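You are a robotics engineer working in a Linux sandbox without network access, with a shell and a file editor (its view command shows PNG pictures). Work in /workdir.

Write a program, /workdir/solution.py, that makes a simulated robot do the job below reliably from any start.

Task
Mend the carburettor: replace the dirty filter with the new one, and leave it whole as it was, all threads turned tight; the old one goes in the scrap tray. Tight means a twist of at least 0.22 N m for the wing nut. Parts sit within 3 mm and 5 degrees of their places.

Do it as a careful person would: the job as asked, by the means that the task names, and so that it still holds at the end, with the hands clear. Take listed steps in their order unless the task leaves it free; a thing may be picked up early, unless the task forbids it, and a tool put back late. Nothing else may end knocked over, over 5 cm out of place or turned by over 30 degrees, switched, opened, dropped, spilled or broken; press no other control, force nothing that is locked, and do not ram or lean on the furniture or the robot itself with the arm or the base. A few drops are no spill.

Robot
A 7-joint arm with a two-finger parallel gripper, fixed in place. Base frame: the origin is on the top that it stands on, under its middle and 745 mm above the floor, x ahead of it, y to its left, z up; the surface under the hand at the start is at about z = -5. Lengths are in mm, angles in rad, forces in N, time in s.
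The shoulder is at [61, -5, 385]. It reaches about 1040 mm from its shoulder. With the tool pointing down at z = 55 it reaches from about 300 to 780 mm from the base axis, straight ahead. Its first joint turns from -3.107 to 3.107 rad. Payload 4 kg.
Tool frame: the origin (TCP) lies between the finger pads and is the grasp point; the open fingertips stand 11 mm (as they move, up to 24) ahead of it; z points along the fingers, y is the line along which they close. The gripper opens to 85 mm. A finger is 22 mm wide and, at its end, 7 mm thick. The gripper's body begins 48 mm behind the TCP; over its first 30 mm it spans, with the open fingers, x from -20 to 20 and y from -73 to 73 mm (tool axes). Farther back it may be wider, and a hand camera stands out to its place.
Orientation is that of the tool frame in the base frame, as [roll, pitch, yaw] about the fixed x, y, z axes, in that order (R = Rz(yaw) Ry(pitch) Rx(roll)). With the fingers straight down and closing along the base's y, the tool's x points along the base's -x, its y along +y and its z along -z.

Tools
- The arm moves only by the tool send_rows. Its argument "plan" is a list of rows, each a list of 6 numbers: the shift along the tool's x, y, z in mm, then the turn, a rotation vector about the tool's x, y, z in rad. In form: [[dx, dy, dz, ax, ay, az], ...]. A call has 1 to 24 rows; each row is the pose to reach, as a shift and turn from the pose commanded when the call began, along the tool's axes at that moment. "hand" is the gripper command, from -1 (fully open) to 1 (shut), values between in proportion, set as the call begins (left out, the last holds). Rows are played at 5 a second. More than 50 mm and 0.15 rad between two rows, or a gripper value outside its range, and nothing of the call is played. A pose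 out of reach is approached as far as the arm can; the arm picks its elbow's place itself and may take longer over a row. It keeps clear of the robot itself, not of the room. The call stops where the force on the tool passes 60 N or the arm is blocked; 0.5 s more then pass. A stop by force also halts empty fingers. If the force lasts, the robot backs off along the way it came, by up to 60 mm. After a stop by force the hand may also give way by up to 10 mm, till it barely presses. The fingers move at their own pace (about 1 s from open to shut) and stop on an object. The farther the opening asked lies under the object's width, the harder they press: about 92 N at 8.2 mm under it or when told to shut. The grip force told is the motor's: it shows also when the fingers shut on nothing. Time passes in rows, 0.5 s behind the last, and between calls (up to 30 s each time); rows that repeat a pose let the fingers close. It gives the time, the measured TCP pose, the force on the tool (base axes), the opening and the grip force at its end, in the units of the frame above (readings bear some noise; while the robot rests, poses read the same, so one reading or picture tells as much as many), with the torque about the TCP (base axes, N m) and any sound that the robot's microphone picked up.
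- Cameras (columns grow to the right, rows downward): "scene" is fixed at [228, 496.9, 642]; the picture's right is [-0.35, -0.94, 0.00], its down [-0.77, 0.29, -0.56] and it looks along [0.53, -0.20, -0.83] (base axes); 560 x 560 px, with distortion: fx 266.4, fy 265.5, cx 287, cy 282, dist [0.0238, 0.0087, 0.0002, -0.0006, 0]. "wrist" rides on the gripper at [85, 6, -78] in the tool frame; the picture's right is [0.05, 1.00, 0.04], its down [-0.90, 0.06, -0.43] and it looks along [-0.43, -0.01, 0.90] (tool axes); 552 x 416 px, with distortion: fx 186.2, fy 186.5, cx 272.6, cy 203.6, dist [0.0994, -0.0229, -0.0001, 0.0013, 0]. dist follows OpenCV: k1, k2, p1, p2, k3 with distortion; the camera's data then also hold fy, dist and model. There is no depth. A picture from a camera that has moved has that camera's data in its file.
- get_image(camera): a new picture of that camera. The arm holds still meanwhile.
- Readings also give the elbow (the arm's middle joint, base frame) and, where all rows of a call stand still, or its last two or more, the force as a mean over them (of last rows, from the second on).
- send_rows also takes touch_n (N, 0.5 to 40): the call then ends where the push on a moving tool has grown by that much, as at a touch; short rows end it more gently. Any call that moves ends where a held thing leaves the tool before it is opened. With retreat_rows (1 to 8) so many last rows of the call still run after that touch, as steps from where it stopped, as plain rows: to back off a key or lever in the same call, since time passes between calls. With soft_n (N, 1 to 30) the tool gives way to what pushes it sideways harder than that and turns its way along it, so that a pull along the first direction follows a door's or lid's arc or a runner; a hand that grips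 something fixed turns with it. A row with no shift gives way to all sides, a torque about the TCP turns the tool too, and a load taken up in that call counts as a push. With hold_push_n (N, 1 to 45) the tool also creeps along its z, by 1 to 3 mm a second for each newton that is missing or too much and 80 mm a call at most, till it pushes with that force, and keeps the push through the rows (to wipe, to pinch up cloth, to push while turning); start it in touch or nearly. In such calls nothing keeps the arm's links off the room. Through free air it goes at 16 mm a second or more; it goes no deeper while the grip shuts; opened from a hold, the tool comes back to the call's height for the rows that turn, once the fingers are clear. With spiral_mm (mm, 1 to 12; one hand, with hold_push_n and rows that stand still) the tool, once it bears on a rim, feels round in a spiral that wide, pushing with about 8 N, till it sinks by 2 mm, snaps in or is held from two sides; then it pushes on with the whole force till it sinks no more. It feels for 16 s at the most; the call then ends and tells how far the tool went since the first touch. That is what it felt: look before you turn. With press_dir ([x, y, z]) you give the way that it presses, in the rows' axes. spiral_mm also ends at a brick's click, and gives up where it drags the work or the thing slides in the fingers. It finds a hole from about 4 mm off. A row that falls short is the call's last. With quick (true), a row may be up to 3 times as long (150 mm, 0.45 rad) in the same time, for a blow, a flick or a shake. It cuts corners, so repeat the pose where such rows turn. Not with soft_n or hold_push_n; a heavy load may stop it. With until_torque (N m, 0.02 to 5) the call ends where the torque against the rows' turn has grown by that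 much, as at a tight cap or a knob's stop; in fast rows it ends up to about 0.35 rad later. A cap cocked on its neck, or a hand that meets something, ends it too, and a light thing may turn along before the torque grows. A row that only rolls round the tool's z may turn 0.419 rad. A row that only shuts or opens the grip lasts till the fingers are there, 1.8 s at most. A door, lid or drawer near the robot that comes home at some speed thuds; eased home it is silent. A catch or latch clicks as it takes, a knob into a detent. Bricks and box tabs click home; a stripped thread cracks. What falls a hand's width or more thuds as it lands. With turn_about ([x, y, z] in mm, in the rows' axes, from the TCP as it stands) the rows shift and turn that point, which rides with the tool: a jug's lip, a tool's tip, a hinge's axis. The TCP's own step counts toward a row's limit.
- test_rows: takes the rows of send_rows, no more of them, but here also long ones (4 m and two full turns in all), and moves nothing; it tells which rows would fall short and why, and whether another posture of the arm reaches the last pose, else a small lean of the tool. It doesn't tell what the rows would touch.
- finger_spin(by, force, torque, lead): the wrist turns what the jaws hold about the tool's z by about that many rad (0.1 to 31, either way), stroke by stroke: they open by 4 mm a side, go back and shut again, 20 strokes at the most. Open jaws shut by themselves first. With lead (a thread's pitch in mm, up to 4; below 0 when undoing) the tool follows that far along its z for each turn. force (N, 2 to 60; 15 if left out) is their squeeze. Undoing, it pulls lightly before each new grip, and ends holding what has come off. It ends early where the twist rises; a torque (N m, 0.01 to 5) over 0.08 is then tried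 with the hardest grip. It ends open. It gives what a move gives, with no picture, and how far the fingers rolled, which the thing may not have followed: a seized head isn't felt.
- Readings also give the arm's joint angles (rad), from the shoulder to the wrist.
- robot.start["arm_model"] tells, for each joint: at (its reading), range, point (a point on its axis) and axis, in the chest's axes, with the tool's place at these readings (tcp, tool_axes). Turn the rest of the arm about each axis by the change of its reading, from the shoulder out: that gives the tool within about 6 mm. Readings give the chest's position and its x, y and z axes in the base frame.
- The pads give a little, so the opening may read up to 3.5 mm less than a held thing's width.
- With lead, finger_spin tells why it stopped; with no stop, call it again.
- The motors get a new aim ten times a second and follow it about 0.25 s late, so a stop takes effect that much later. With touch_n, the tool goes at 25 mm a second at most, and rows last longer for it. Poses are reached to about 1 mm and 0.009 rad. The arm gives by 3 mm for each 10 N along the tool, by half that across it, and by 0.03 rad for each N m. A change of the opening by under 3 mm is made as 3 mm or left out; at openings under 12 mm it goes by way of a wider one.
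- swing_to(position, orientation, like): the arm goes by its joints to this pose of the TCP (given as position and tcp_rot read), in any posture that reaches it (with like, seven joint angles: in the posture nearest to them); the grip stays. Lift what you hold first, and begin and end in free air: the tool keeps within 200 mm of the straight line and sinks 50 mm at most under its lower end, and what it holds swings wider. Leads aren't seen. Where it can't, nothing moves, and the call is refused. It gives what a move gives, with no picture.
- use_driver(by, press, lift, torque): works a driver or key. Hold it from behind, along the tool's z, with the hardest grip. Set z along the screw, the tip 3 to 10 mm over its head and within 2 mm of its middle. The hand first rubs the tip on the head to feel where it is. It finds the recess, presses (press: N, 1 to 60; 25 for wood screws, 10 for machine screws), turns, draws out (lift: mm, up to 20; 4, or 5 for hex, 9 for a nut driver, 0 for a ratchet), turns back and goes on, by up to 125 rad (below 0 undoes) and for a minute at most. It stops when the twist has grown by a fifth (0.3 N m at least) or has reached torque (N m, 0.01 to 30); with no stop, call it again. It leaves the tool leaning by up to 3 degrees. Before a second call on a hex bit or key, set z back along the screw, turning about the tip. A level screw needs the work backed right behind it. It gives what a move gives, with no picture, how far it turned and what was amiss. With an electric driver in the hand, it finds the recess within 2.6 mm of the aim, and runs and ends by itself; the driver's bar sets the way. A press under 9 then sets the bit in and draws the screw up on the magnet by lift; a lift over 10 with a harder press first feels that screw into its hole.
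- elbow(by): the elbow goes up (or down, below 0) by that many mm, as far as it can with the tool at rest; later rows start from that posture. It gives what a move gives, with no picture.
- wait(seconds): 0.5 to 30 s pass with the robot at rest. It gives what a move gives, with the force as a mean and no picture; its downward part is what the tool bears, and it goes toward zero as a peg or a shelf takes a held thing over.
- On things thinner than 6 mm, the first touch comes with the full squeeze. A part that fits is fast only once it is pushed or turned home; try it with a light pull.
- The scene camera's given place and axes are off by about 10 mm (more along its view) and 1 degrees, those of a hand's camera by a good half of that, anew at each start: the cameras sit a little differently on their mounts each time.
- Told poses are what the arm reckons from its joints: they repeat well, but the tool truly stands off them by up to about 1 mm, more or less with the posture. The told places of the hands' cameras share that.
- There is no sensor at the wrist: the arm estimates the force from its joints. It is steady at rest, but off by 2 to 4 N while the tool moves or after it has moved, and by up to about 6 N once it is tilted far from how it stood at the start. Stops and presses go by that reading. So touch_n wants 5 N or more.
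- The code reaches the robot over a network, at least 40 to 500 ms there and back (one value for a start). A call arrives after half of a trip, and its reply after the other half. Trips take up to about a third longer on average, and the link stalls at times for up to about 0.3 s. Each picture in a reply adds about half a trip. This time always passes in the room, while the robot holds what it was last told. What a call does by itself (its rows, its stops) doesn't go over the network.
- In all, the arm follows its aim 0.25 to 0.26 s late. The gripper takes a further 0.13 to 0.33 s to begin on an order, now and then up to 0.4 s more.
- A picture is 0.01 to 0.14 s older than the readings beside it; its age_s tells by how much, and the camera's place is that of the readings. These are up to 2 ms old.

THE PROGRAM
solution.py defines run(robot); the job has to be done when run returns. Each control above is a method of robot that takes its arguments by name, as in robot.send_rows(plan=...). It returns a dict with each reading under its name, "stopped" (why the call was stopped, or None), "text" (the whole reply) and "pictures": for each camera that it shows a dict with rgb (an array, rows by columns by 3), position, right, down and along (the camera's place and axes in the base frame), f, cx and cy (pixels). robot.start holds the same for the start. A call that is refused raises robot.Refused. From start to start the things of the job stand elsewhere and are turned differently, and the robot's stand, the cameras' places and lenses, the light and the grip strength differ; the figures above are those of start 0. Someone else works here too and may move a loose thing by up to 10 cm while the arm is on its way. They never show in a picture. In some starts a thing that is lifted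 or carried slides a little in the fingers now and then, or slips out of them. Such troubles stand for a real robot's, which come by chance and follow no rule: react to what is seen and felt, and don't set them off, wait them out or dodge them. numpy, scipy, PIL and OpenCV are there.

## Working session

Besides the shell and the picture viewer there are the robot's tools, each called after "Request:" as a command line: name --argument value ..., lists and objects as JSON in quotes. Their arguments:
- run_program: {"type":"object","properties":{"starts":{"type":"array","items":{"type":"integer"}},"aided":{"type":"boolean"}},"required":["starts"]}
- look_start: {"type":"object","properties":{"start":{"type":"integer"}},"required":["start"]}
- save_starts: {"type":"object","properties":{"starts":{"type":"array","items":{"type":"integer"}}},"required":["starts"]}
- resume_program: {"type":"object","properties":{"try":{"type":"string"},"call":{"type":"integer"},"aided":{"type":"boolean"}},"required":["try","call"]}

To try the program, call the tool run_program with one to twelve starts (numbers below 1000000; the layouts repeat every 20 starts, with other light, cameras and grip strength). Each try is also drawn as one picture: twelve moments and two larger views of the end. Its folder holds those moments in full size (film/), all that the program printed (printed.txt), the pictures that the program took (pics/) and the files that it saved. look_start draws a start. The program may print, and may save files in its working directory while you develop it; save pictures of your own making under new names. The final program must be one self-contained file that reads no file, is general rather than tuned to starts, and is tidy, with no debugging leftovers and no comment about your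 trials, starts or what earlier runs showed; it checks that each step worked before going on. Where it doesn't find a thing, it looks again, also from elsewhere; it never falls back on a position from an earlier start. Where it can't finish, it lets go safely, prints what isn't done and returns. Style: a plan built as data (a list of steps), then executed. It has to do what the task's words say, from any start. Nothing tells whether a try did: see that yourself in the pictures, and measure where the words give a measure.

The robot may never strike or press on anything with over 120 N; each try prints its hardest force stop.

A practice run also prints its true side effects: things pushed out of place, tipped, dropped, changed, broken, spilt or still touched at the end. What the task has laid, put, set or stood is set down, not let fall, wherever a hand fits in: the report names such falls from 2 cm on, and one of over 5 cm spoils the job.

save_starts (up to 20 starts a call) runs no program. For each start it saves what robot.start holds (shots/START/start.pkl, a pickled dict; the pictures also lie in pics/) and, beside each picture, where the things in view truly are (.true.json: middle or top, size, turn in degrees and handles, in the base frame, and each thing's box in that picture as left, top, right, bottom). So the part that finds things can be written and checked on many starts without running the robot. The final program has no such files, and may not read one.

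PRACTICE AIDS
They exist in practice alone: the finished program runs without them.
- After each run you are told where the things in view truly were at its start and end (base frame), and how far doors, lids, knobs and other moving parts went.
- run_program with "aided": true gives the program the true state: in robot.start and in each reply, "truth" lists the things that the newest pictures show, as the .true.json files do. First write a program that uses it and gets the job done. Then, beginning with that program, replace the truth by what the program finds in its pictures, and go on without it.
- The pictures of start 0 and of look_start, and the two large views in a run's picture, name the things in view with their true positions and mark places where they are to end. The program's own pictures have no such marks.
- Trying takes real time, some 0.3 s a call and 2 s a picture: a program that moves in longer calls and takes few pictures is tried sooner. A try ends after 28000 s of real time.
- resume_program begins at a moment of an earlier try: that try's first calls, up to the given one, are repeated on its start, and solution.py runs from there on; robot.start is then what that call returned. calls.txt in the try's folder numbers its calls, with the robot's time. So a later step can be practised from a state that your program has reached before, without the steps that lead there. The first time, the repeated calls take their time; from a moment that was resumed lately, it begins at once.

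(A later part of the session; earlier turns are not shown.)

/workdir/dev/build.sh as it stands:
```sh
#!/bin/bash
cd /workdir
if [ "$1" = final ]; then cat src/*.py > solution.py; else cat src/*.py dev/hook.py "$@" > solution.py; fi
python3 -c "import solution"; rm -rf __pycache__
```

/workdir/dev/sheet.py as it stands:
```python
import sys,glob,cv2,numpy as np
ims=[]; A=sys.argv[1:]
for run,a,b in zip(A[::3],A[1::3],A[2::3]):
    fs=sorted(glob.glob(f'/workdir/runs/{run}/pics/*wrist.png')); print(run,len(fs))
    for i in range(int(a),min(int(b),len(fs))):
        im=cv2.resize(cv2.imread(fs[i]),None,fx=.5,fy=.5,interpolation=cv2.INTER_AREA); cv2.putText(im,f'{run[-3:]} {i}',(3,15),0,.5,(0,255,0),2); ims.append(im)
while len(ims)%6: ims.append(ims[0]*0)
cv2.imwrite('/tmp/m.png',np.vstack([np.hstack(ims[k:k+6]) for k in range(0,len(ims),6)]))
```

View /tmp/m.png

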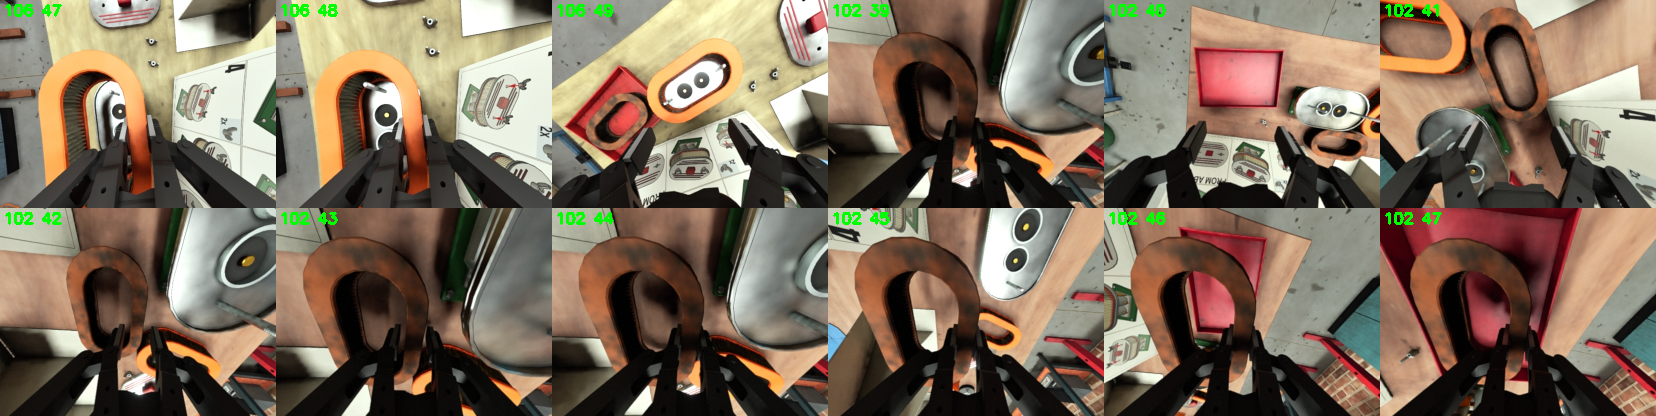

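Request:
run_program --starts '[110,111,112,113,114,115,116,117,118,119]'

```text
start 110: the program ran to its end; ended at 1373 s after 624 calls; force stops 0; side effects: none; picture: runs/031_start110/film.png
truly, at the start (base frame, mm): new filter middle [671.0, -323.0, 19.0], turned -76.0 degrees; air cleaner lid middle [646.0, -132.0, 121.0], turned 92.0 degrees; wing nut middle [648.0, -192.0, 127.0], turned -83.0 degrees; wing nut middle [644.0, -73.0, 126.0], turned 92.0 degrees; dirty filter middle [646.0, -132.0, 91.0], turned 92.0 degrees; scrap tray top [656.0, 137.0, 0.0], turned 91.0 degrees; scrap tray middle [656.0, 137.0, 11.0], turned 91.0 degrees
truly, at the end (base frame, mm): new filter middle [646.0, -132.0, 91.0], turned 92.0 degrees; air cleaner lid middle [646.0, -132.0, 121.0], turned 92.0 degrees; wing nut middle [648.0, -192.0, 126.0], turned 120.0 degrees; wing nut middle [644.0, -73.0, 126.0], turned 108.0 degrees; dirty filter middle [667.0, 138.0, 22.0], turned -89.0 degrees; scrap tray top [656.0, 137.0, 0.0], turned 91.0 degrees; carburettor leaflet middle [337.0, -70.0, 129.0], turned 88.0 degrees; scrap tray middle [656.0, 137.0, 11.0], turned 91.0 degrees
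truly, parts that move: blue kit box left front ear turns from 90 (shut) to 0 (open) degrees: -0 at the start, -0 to -0 on the way, -0 at the end; blue kit box inner wall turns from 90 (shut) to 0 (open) degrees: 0 at the start, 0 to 0 on the way, 0 at the end; blue kit box wall top turns from 90 (shut) to 0 (open) degrees: -0 at the start, -0 to -0 on the way, -0 at the end; blue kit box front wall turns from 90 (shut) to 0 (open) degrees: -0 at the start, -0 to -0 on the way, -0 at the end; blue kit box left side turns from 90 (shut) to 0 (open) degrees: 0 at the start, 0 to 0 on the way, 0 at the end
screw the right wing nut tight: stopped in row 12: the held thing left the tool; the commanded pose is now the measured one
screw the right wing nut tight: the hand has no room or reach for the right wing nut
screw the right wing nut tight: the fingers miss the right wing nut
The filter is replaced and both wing nuts are tight.

start 111: the program ran to its end; ended at 1178 s after 505 calls; force stops 0; side effects: none; picture: runs/031_start111/film.png
truly, at the start (base frame, mm): new filter middle [534.0, -343.0, 19.0], turned 90.0 degrees; air cleaner lid middle [516.0, -155.0, 122.0], turned 96.0 degrees; wing nut middle [522.0, -215.0, 129.0], turned -126.0 degrees; wing nut middle [509.0, -96.0, 128.0], turned 96.0 degrees; dirty filter middle [516.0, -155.0, 93.0], turned 96.0 degrees; scrap tray top [519.0, 76.0, 0.0], turned 99.0 degrees; carburettor leaflet middle [259.0, -74.0, 129.0], turned 90.0 degrees
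truly, at the end (base frame, mm): new filter middle [515.0, -155.0, 93.0], turned -84.0 degrees; air cleaner lid middle [516.0, -155.0, 122.0], turned 96.0 degrees; wing nut middle [522.0, -215.0, 128.0], turned -164.0 degrees; wing nut middle [509.0, -96.0, 128.0], turned -147.0 degrees; dirty filter middle [520.0, 74.0, 22.0], turned -81.0 degrees; scrap tray top [519.0, 76.0, 0.0], turned 99.0 degrees; carburettor leaflet middle [259.0, -74.0, 129.0], turned 90.0 degrees; scrap tray middle [519.0, 76.0, 10.0], turned 99.0 degrees
truly, parts that move: blue kit box left front ear turns from 90 (shut) to 0 (open) degrees: -0 at the start, -0 to -0 on the way, -0 at the end; blue kit box left side turns from 90 (shut) to 0 (open) degrees: 0 at the start, 0 to 0 on the way, 0 at the end; blue kit box inner wall turns from 90 (shut) to 0 (open) degrees: 0 at the start, 0 to 0 on the way, 0 at the end; blue kit box wall top turns from 90 (shut) to 0 (open) degrees: -0 at the start, -0 to -0 on the way, -0 at the end; blue kit box front wall turns from 90 (shut) to 0 (open) degrees: -0 at the start, -0 to -0 on the way, -0 at the end
The filter is replaced and both wing nuts are tight.

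start 112: the program ran to its end; ended at 1074 s after 515 calls; force stops 0; side effects: none; picture: runs/031_start112/film.png
truly, at the start (base frame, mm): new filter middle [658.0, -344.0, 12.0], turned -52.0 degrees; air cleaner lid middle [597.0, -111.0, 114.0], turned 94.0 degrees; wing nut middle [601.0, -169.0, 119.0], turned 94.0 degrees; dirty filter middle [597.0, -111.0, 84.0], turned 94.0 degrees; scrap tray top [603.0, 116.0, -6.0], turned 99.0 degrees; kit box leaflet middle [365.0, -509.0, 123.0], turned -86.0 degrees
truly, at the end (base frame, mm): new filter middle [597.0, -111.0, 84.0], turned 95.0 degrees; air cleaner lid middle [597.0, -110.0, 114.0], turned 95.0 degrees; wing nut middle [601.0, -169.0, 119.0], turned 56.0 degrees; wing nut middle [593.0, -52.0, 119.0], turned 91.0 degrees; dirty filter middle [614.0, 117.0, 16.0], turned -81.0 degrees; scrap tray top [603.0, 116.0, -6.0], turned 99.0 degrees; carburettor leaflet middle [308.0, 29.0, 123.0], turned 90.0 degrees; scrap tray middle [603.0, 116.0, 6.0], turned 99.0 degrees
truly, parts that move: blue kit box left front ear turns from 90 (shut) to 0 (open) degrees: -0 at the start, -0 to -0 on the way, -0 at the end; blue kit box inner wall turns from 90 (shut) to 0 (open) degrees: -0 at the start, -0 to -0 on the way, -0 at the end; blue kit box wall top turns from 90 (shut) to 0 (open) degrees: -0 at the start, -0 to -0 on the way, -0 at the end; blue kit box front wall turns from 90 (shut) to 0 (open) degrees: -0 at the start, -0 to -0 on the way, -0 at the end; blue kit box left side turns from 90 (shut) to 0 (open) degrees: 0 at the start, 0 to 0 on the way, 0 at the end
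fit the new filter: the new filter is no longer where it was
fit the new filter: the new filter is no longer where it was
The filter is replaced and both wing nuts are tight.

start 113: the program ran to its end; ended at 1267 s after 567 calls; force stops 0; side effects: none; picture: runs/031_start113/film.png
truly, at the start (base frame, mm): new filter middle [672.0, -444.0, 16.0], turned 57.0 degrees; air cleaner lid middle [642.0, -209.0, 118.0], turned 96.0 degrees; wing nut middle [648.0, -268.0, 125.0], turned 143.0 degrees; wing nut middle [636.0, -150.0, 125.0], turned -140.0 degrees; dirty filter middle [642.0, -209.0, 89.0], turned 96.0 degrees; scrap tray top [638.0, 33.0, -2.0], turned 110.0 degrees; carburettor leaflet middle [385.0, -103.0, 126.0], turned 106.0 degrees; kit box leaflet middle [419.0, -613.0, 126.0], turned -84.0 degrees
truly, at the end (base frame, mm): new filter middle [642.0, -209.0, 89.0], turned -85.0 degrees; air cleaner lid middle [642.0, -210.0, 118.0], turned 96.0 degrees; wing nut middle [648.0, -268.0, 124.0], turned 101.0 degrees; wing nut middle [636.0, -150.0, 124.0], turned 83.0 degrees; dirty filter middle [639.0, 42.0, 20.0], turned -70.0 degrees; scrap tray top [638.0, 33.0, -2.0], turned 110.0 degrees; carburettor leaflet middle [385.0, -103.0, 126.0], turned 106.0 degrees; scrap tray middle [638.0, 33.0, 8.0], turned 110.0 degrees
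truly, parts that move: blue kit box left front ear turns from 90 (shut) to 0 (open) degrees: -0 at the start, -0 to -0 on the way, -0 at the end; blue kit box inner wall turns from 90 (shut) to 0 (open) degrees: -0 at the start, -0 to -0 on the way, -0 at the end; blue kit box wall top turns from 90 (shut) to 0 (open) degrees: -0 at the start, -0 to -0 on the way, -0 at the end; blue kit box front wall turns from 90 (shut) to 0 (open) degrees: -0 at the start, -0 to -0 on the way, -0 at the end; blue kit box left side turns from 90 (shut) to 0 (open) degrees: 0 at the start, 0 to 0 on the way, 0 at the end
fit the new filter: the new filter isn't seen in the fingers
fit the new filter: the new filter isn't seen in the fingers
The filter is replaced and both wing nuts are tight.

start 114: the program ran to its end; ended at 1156 s after 539 calls; force stops 0; side effects: none; picture: runs/031_start114/film.png
truly, at the start (base frame, mm): new filter middle [558.0, -402.0, 15.0], turned 11.0 degrees; air cleaner lid middle [579.0, -135.0, 116.0], turned 95.0 degrees; wing nut middle [583.0, -193.0, 121.0], turned 95.0 degrees; wing nut middle [574.0, -78.0, 122.0], turned 171.0 degrees; dirty filter middle [579.0, -135.0, 86.0], turned 95.0 degrees; scrap tray top [551.0, 121.0, -3.0], turned 96.0 degrees; carburettor leaflet middle [369.0, -5.0, 126.0], turned 103.0 degrees
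truly, at the end (base frame, mm): new filter middle [579.0, -135.0, 86.0], turned -85.0 degrees; air cleaner lid middle [579.0, -135.0, 116.0], turned 95.0 degrees; wing nut middle [583.0, -193.0, 121.0], turned 143.0 degrees; wing nut middle [574.0, -78.0, 121.0], turned 157.0 degrees; dirty filter middle [546.0, 119.0, 19.0], turned 95.0 degrees; scrap tray top [551.0, 121.0, -3.0], turned 96.0 degrees; carburettor leaflet middle [369.0, -5.0, 126.0], turned 103.0 degrees; scrap tray middle [551.0, 121.0, 7.0], turned 96.0 degrees
truly, parts that move: blue kit box left front ear turns from 90 (shut) to 0 (open) degrees: -0 at the start, -0 to -0 on the way, -0 at the end; blue kit box left side turns from 90 (shut) to 0 (open) degrees: 0 at the start, 0 to 0 on the way, 0 at the end; blue kit box left back ear turns from 90 (shut) to 0 (open) degrees: 0 at the start, 0 to 0 on the way, 0 at the end
screw the right wing nut tight: the fingers miss the right wing nut
The filter is replaced and both wing nuts are tight.

start 115: the program ran to its end; ended at 1161 s after 483 calls; force stops 0; side effects: none; picture: runs/031_start115/film.png
truly, at the start (base frame, mm): new filter middle [582.0, -474.0, 21.0], turned -87.0 degrees; air cleaner lid middle [588.0, -265.0, 123.0], turned 94.0 degrees; wing nut middle [592.0, -324.0, 128.0], turned 94.0 degrees; wing nut middle [584.0, -206.0, 130.0], turned 122.0 degrees; dirty filter middle [588.0, -265.0, 94.0], turned 94.0 degrees; scrap tray top [575.0, -15.0, 3.0], turned 86.0 degrees; carburettor leaflet middle [303.0, -179.0, 131.0], turned 85.0 degrees; kit box leaflet middle [353.0, -662.0, 131.0], turned -86.0 degrees; blue kit box inner wall middle [169.0, -499.0, 0.0], turned to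 0.0 degrees (shut 90.0, open 0.0); blue kit box wall top middle [150.0, -518.0, 0.0], turned to 0.0 degrees (shut 90.0, open 0.0); dust cap middle [114.0, -301.0, 10.0], turned -94.0 degrees; hub bearing middle [96.0, -419.0, 10.0], turned -99.0 degrees; blue kit box left front ear middle [211.0, -615.0, 0.0], turned to -0.0 degrees (shut 90.0, open 0.0); blue kit box front wall middle [131.0, -538.0, 0.0], turned to 0.0 degrees (shut 90.0, open 0.0)
truly, at the end (base frame, mm): new filter middle [589.0, -265.0, 94.0], turned 94.0 degrees; air cleaner lid middle [589.0, -265.0, 123.0], turned 94.0 degrees; wing nut middle [592.0, -324.0, 128.0], turned -129.0 degrees; wing nut middle [584.0, -206.0, 128.0], turned -129.0 degrees; dirty filter middle [575.0, -16.0, 25.0], turned -94.0 degrees; scrap tray top [575.0, -15.0, 3.0], turned 86.0 degrees; carburettor leaflet middle [303.0, -179.0, 131.0], turned 85.0 degrees; scrap tray middle [575.0, -15.0, 14.0], turned 86.0 degrees
truly, parts that move: blue kit box inner wall turns from 90 (shut) to 0 (open) degrees: 0 at the start, 0 to 0 on the way, 0 at the end; blue kit box wall top turns from 90 (shut) to 0 (open) degrees: 0 at the start, 0 to 0 on the way, 0 at the end; blue kit box left front ear turns from 90 (shut) to 0 (open) degrees: -0 at the start, -0 to -0 on the way, -0 at the end; blue kit box front wall turns from 90 (shut) to 0 (open) degrees: 0 at the start, 0 to 0 on the way, 0 at the end; blue kit box right front ear turns from 90 (shut) to 0 (open) degrees: 0 at the start, 0 to 0 on the way, 0 at the end; blue kit box left side turns from 90 (shut) to 0 (open) degrees: -0 at the start, -0 to -0 on the way, -0 at the end
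The filter is replaced and both wing nuts are tight.

start 116: the program ran to its end; ended at 1027 s after 506 calls; force stops 0; side effects: none; picture: runs/031_start116/film.png
truly, at the start (base frame, mm): new filter middle [740.0, 185.0, 16.0], turned -132.0 degrees; air cleaner lid middle [552.0, 342.0, 114.0], turned 136.0 degrees; wing nut middle [593.0, 302.0, 121.0], turned 80.0 degrees; wing nut middle [512.0, 381.0, 119.0], turned 136.0 degrees; dirty filter middle [552.0, 342.0, 86.0], turned 136.0 degrees; scrap tray top [384.0, 520.0, -2.0], turned 140.0 degrees; carburettor leaflet middle [277.0, 287.0, 127.0], turned 125.0 degrees; scrap tray middle [384.0, 520.0, 9.0], turned 140.0 degrees
truly, at the end (base frame, mm): new filter middle [552.0, 342.0, 86.0], turned 136.0 degrees; air cleaner lid middle [552.0, 341.0, 114.0], turned 136.0 degrees; wing nut middle [593.0, 302.0, 119.0], turned -169.0 degrees; wing nut middle [512.0, 381.0, 119.0], turned 169.0 degrees; dirty filter middle [389.0, 528.0, 20.0], turned -40.0 degrees; scrap tray top [384.0, 520.0, -2.0], turned 140.0 degrees; carburettor leaflet middle [277.0, 287.0, 127.0], turned 125.0 degrees; scrap tray middle [384.0, 520.0, 9.0], turned 140.0 degrees
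truly, parts that move: blue kit box inner wall turns from 90 (shut) to 0 (open) degrees: 0 at the start, 0 to 0 on the way, 0 at the end; blue kit box wall top turns from 90 (shut) to 0 (open) degrees: -0 at the start, -0 to -0 on the way, -0 at the end; blue kit box front wall turns from 90 (shut) to 0 (open) degrees: -0 at the start, -0 to -0 on the way, -0 at the end; blue kit box left front ear turns from 90 (shut) to 0 (open) degrees: -0 at the start, -0 to -0 on the way, -0 at the end; blue kit box left side turns from 90 (shut) to 0 (open) degrees: 0 at the start, 0 to 0 on the way, 0 at the end; blue kit box left back ear turns from 90 (shut) to 0 (open) degrees: 0 at the start, 0 to 0 on the way, 0 at the end
fit the new filter: the new filter has slid far in the fingers
The filter is replaced and both wing nuts are tight.

start 117: the program ran to its end; ended at 938 s after 442 calls; force stops 0; side effects: none; picture: runs/031_start117/film.png
truly, at the start (base frame, mm): new filter middle [556.0, -499.0, 18.0], turned -14.0 degrees; air cleaner lid middle [539.0, -201.0, 120.0], turned 93.0 degrees; wing nut middle [542.0, -260.0, 126.0], turned 93.0 degrees; wing nut middle [537.0, -143.0, 127.0], turned -158.0 degrees; dirty filter middle [539.0, -201.0, 91.0], turned 93.0 degrees; scrap tray top [558.0, 39.0, 1.0], turned 75.0 degrees; kit box leaflet middle [295.0, -593.0, 129.0], turned -87.0 degrees; hub bearing middle [98.0, -308.0, 7.0], turned -55.0 degrees; carburettor leaflet middle [251.0, -31.0, 129.0], turned 87.0 degrees; dust cap middle [59.0, -220.0, 7.0], turned -46.0 degrees; blue kit box inner wall middle [61.0, -464.0, -2.0], turned to -0.0 degrees (shut 90.0, open 0.0)
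truly, at the end (base frame, mm): new filter middle [539.0, -202.0, 91.0], turned 93.0 degrees; air cleaner lid middle [539.0, -202.0, 120.0], turned 93.0 degrees; wing nut middle [542.0, -260.0, 126.0], turned 152.0 degrees; wing nut middle [537.0, -143.0, 126.0], turned 170.0 degrees; dirty filter middle [563.0, 39.0, 23.0], turned -105.0 degrees; scrap tray top [558.0, 39.0, 1.0], turned 75.0 degrees; carburettor leaflet middle [251.0, -31.0, 129.0], turned 87.0 degrees; scrap tray middle [558.0, 39.0, 12.0], turned 75.0 degrees
truly, parts that move: blue kit box inner wall turns from 90 (shut) to 0 (open) degrees: -0 at the start, -0 to -0 on the way, -0 at the end; blue kit box left front ear turns from 90 (shut) to 0 (open) degrees: -0 at the start, -0 to -0 on the way, -0 at the end; blue kit box wall top turns from 90 (shut) to 0 (open) degrees: -0 at the start, -0 to -0 on the way, -0 at the end; blue kit box front wall turns from 90 (shut) to 0 (open) degrees: -0 at the start, -0 to -0 on the way, -0 at the end
The filter is replaced and both wing nuts are tight.

start 118: the program ran to its end; ended at 1229 s after 494 calls; force stops 0; side effects: none; picture: runs/031_start118/film.png
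truly, at the start (base frame, mm): new filter middle [528.0, -386.0, 17.0], turned 135.0 degrees; air cleaner lid middle [553.0, -171.0, 118.0], turned 90.0 degrees; wing nut middle [554.0, -229.0, 124.0], turned 90.0 degrees; wing nut middle [553.0, -112.0, 124.0], turned 90.0 degrees; dirty filter middle [553.0, -171.0, 89.0], turned 90.0 degrees; scrap tray top [558.0, 92.0, -1.0], turned 71.0 degrees; scrap tray middle [558.0, 92.0, 9.0], turned 71.0 degrees; carburettor leaflet middle [292.0, -69.0, 127.0], turned 84.0 degrees
truly, at the end (base frame, mm): new filter middle [554.0, -171.0, 89.0], turned -90.0 degrees; air cleaner lid middle [554.0, -171.0, 118.0], turned 90.0 degrees; wing nut middle [554.0, -229.0, 124.0], turned -164.0 degrees; wing nut middle [553.0, -112.0, 124.0], turned 51.0 degrees; dirty filter middle [561.0, 91.0, 21.0], turned -108.0 degrees; scrap tray top [558.0, 92.0, -1.0], turned 71.0 degrees; carburettor leaflet middle [292.0, -69.0, 127.0], turned 84.0 degrees; scrap tray middle [558.0, 92.0, 9.0], turned 71.0 degrees
truly, parts that move: blue kit box left side turns from 90 (shut) to 0 (open) degrees: 0 at the start, 0 to 0 on the way, 0 at the end; blue kit box left front ear turns from 90 (shut) to 0 (open) degrees: -0 at the start, -0 to -0 on the way, -0 at the end
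screw the right wing nut tight: the fingers miss the right wing nut
The filter is replaced and both wing nuts are tight.

start 119: the program ran to its end; ended at 1107 s after 465 calls; force stops 0; side effects: none; picture: runs/031_start119/film.png
truly, at the start (base frame, mm): new filter middle [672.0, -399.0, 14.0], turned -46.0 degrees; air cleaner lid middle [602.0, -233.0, 112.0], turned 96.0 degrees; wing nut middle [608.0, -289.0, 117.0], turned 96.0 degrees; wing nut middle [595.0, -177.0, 117.0], turned 96.0 degrees; dirty filter middle [602.0, -233.0, 84.0], turned 96.0 degrees; scrap tray top [595.0, 12.0, -3.0], turned 97.0 degrees; scrap tray middle [595.0, 12.0, 8.0], turned 97.0 degrees
truly, at the end (base frame, mm): new filter middle [602.0, -233.0, 84.0], turned 96.0 degrees; air cleaner lid middle [602.0, -233.0, 112.0], turned 96.0 degrees; wing nut middle [608.0, -289.0, 117.0], turned 146.0 degrees; wing nut middle [595.0, -177.0, 117.0], turned 163.0 degrees; dirty filter middle [610.0, 10.0, 18.0], turned -83.0 degrees; scrap tray top [595.0, 12.0, -3.0], turned 97.0 degrees; carburettor leaflet middle [295.0, -158.0, 125.0], turned 93.0 degrees; scrap tray middle [595.0, 12.0, 8.0], turned 97.0 degrees
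truly, parts that move: blue kit box inner wall turns from 90 (shut) to 0 (open) degrees: -0 at the start, -0 to -0 on the way, -0 at the end; blue kit box left front ear turns from 90 (shut) to 0 (open) degrees: -0 at the start, -0 to -0 on the way, -0 at the end; blue kit box wall top turns from 90 (shut) to 0 (open) degrees: -0 at the start, -0 to -0 on the way, -0 at the end; blue kit box front wall turns from 90 (shut) to 0 (open) degrees: -0 at the start, -0 to -0 on the way, -0 at the end
screw the left wing nut tight: stopped in row 4: the held thing left the tool; the commanded pose is now the measured one
The filter is replaced and both wing nuts are tight.
```

```bash
cd /workdir && python3 dev/sheet.py 031_start113 45 69 031_start112 44 56
```

```text
031_start113 84
031_start112 69
```

View /tmp/m.png

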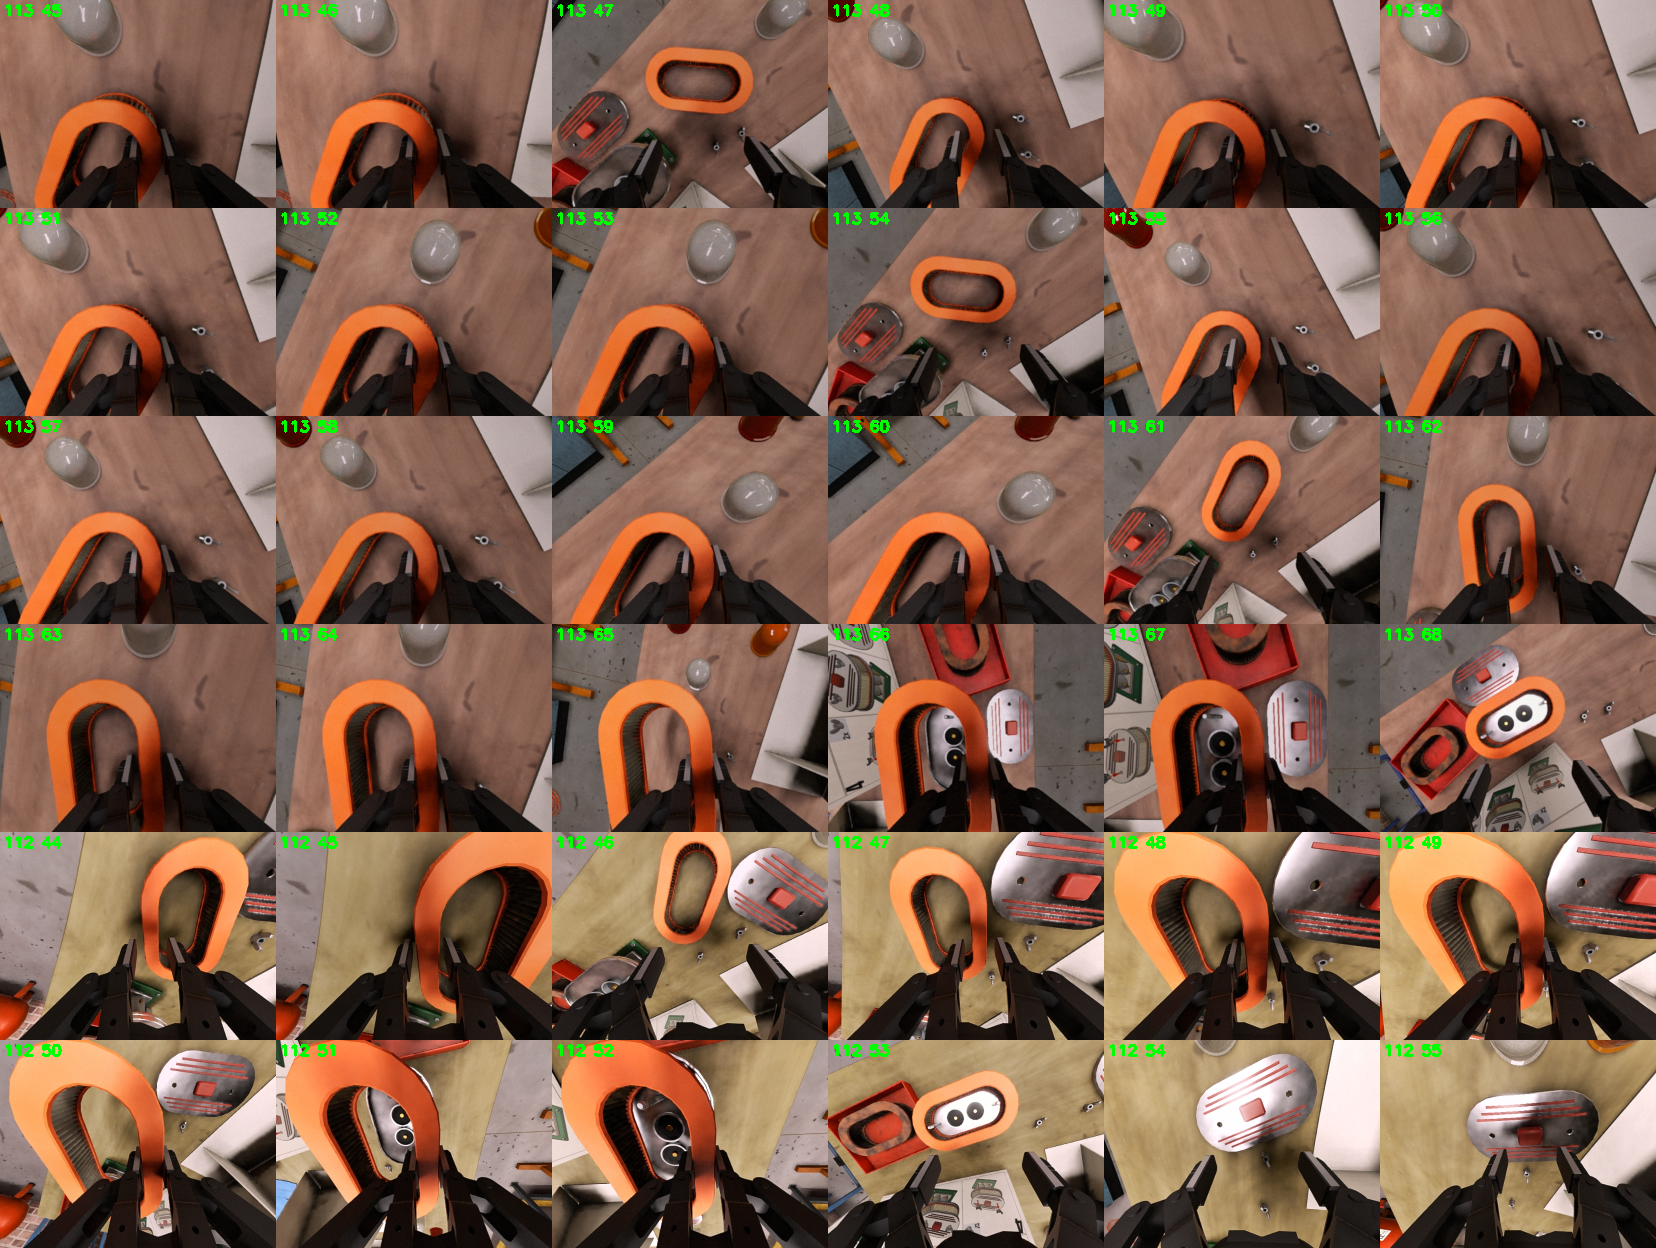

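```bash
cd /workdir && python3 dev/sheet.py 031_start110 58 76 031_start114 60 66 031_start118 60 66 031_start119 55 61
```

```text
031_start110 86
031_start114 67
031_start118 68
031_start119 64
```

View /tmp/m.png

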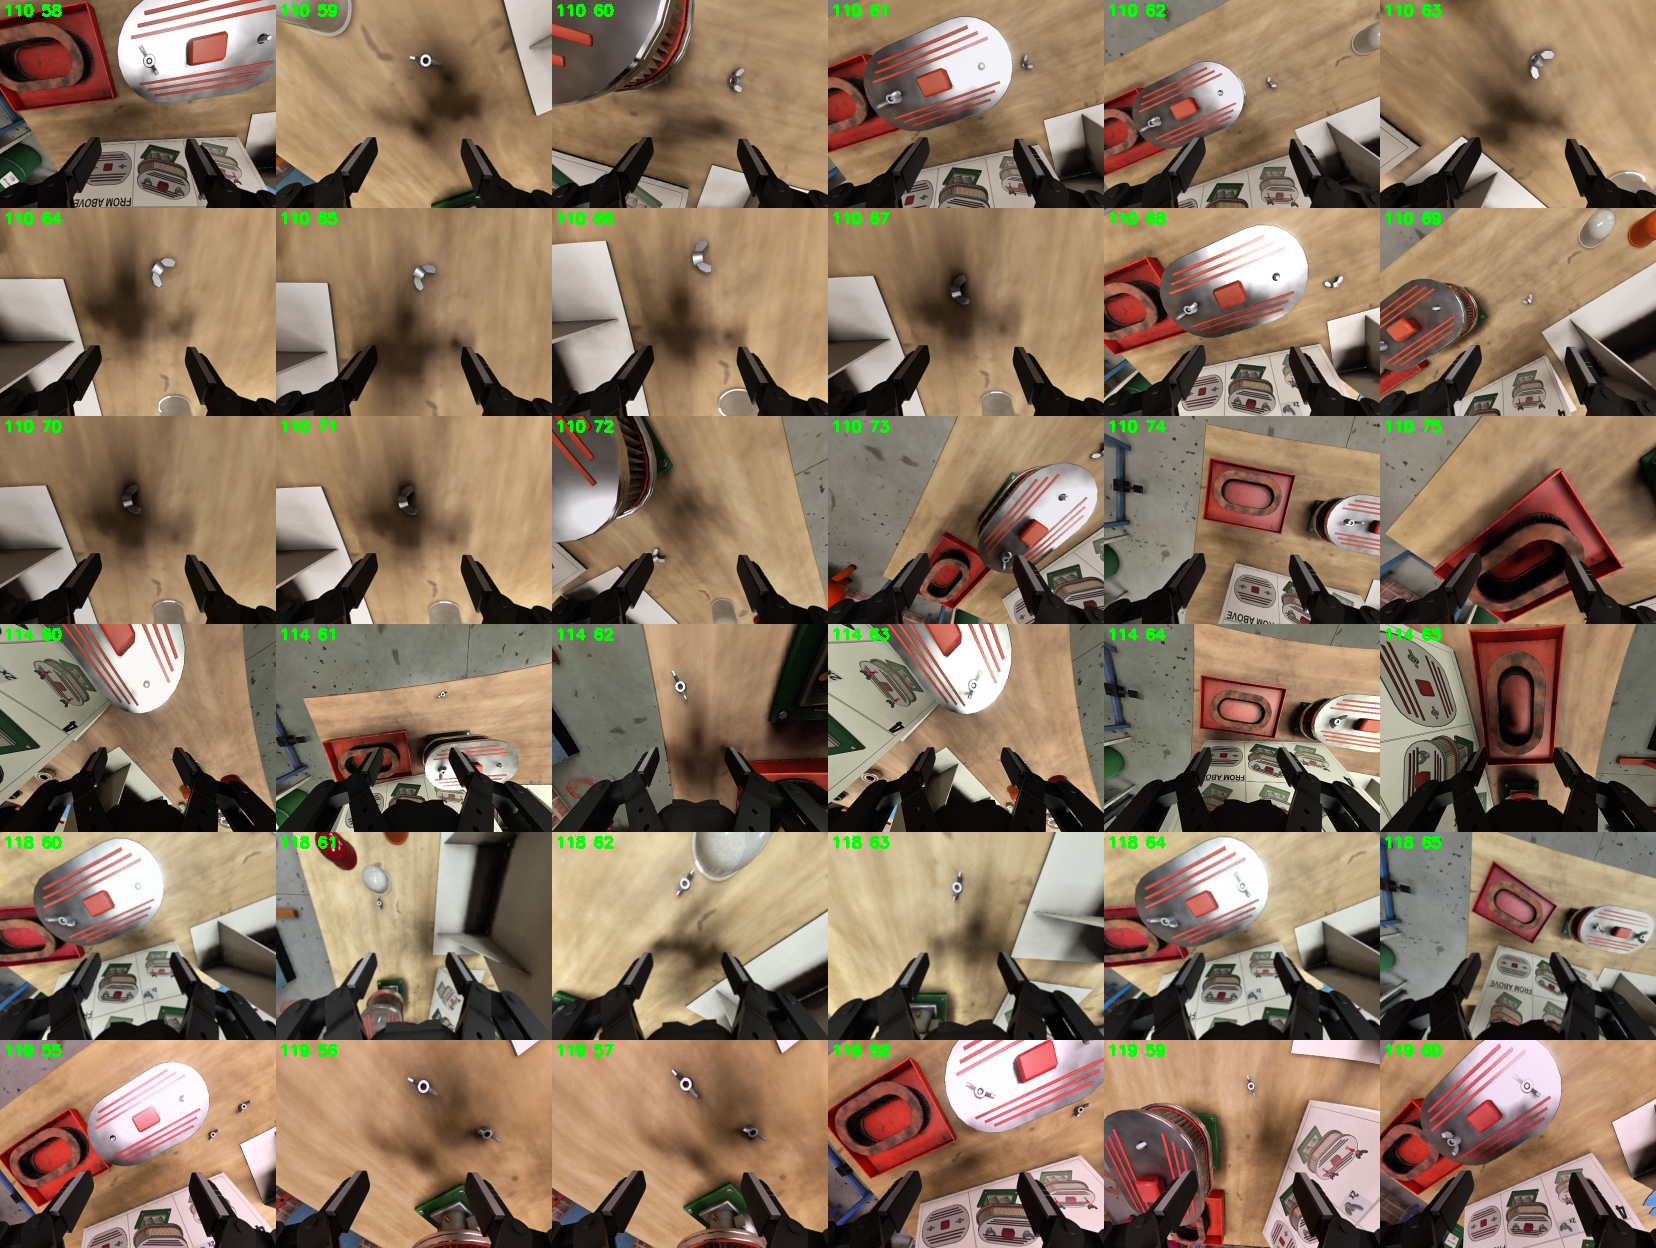

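```bash
cd /workdir && python3 dev/sheet.py 031_start110 74 86; awk '/get_image/{printf "p%d:c%d ", n++, $1}' runs/031_start110/calls.txt | tr ' ' '\n' | tail -29 | tr '\n' ' '; ls runs/031_start110/pics | head -4
```

```text
031_start110 86
p56:c320 p57:c341 p58:c406 p59:c420 p60:c423 p61:c426 p62:c429 p63:c446 p64:c450 p65:c467 p66:c479 p67:c482 p68:c485 p69:c488 p70:c490 p71:c494 p72:c497 p73:c500 p74:c503 p75:c506 p76:c509 p77:c512 p78:c515 p79:c518 p80:c536 p81:c557 p82:c618 p83:c621 p84:c624 000_scene.json
000_scene.png
000_wrist.json
000_wrist.png
```

View /tmp/m.png

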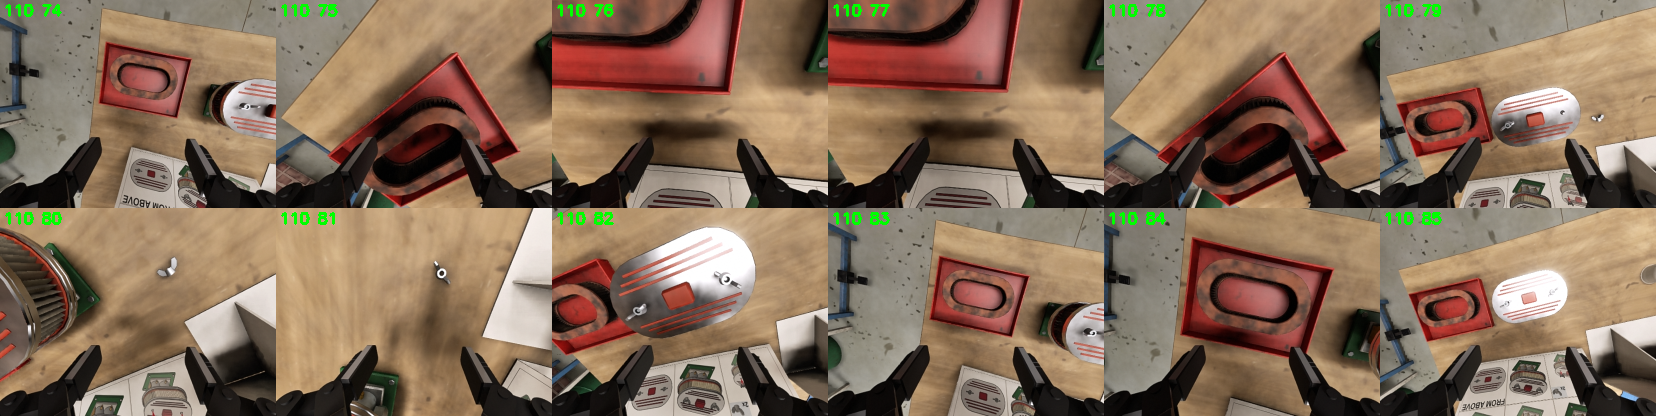

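```bash
cd /workdir && cp solution.py /tmp/final_030.py && dev/build.sh
```

```text
(no output)
```

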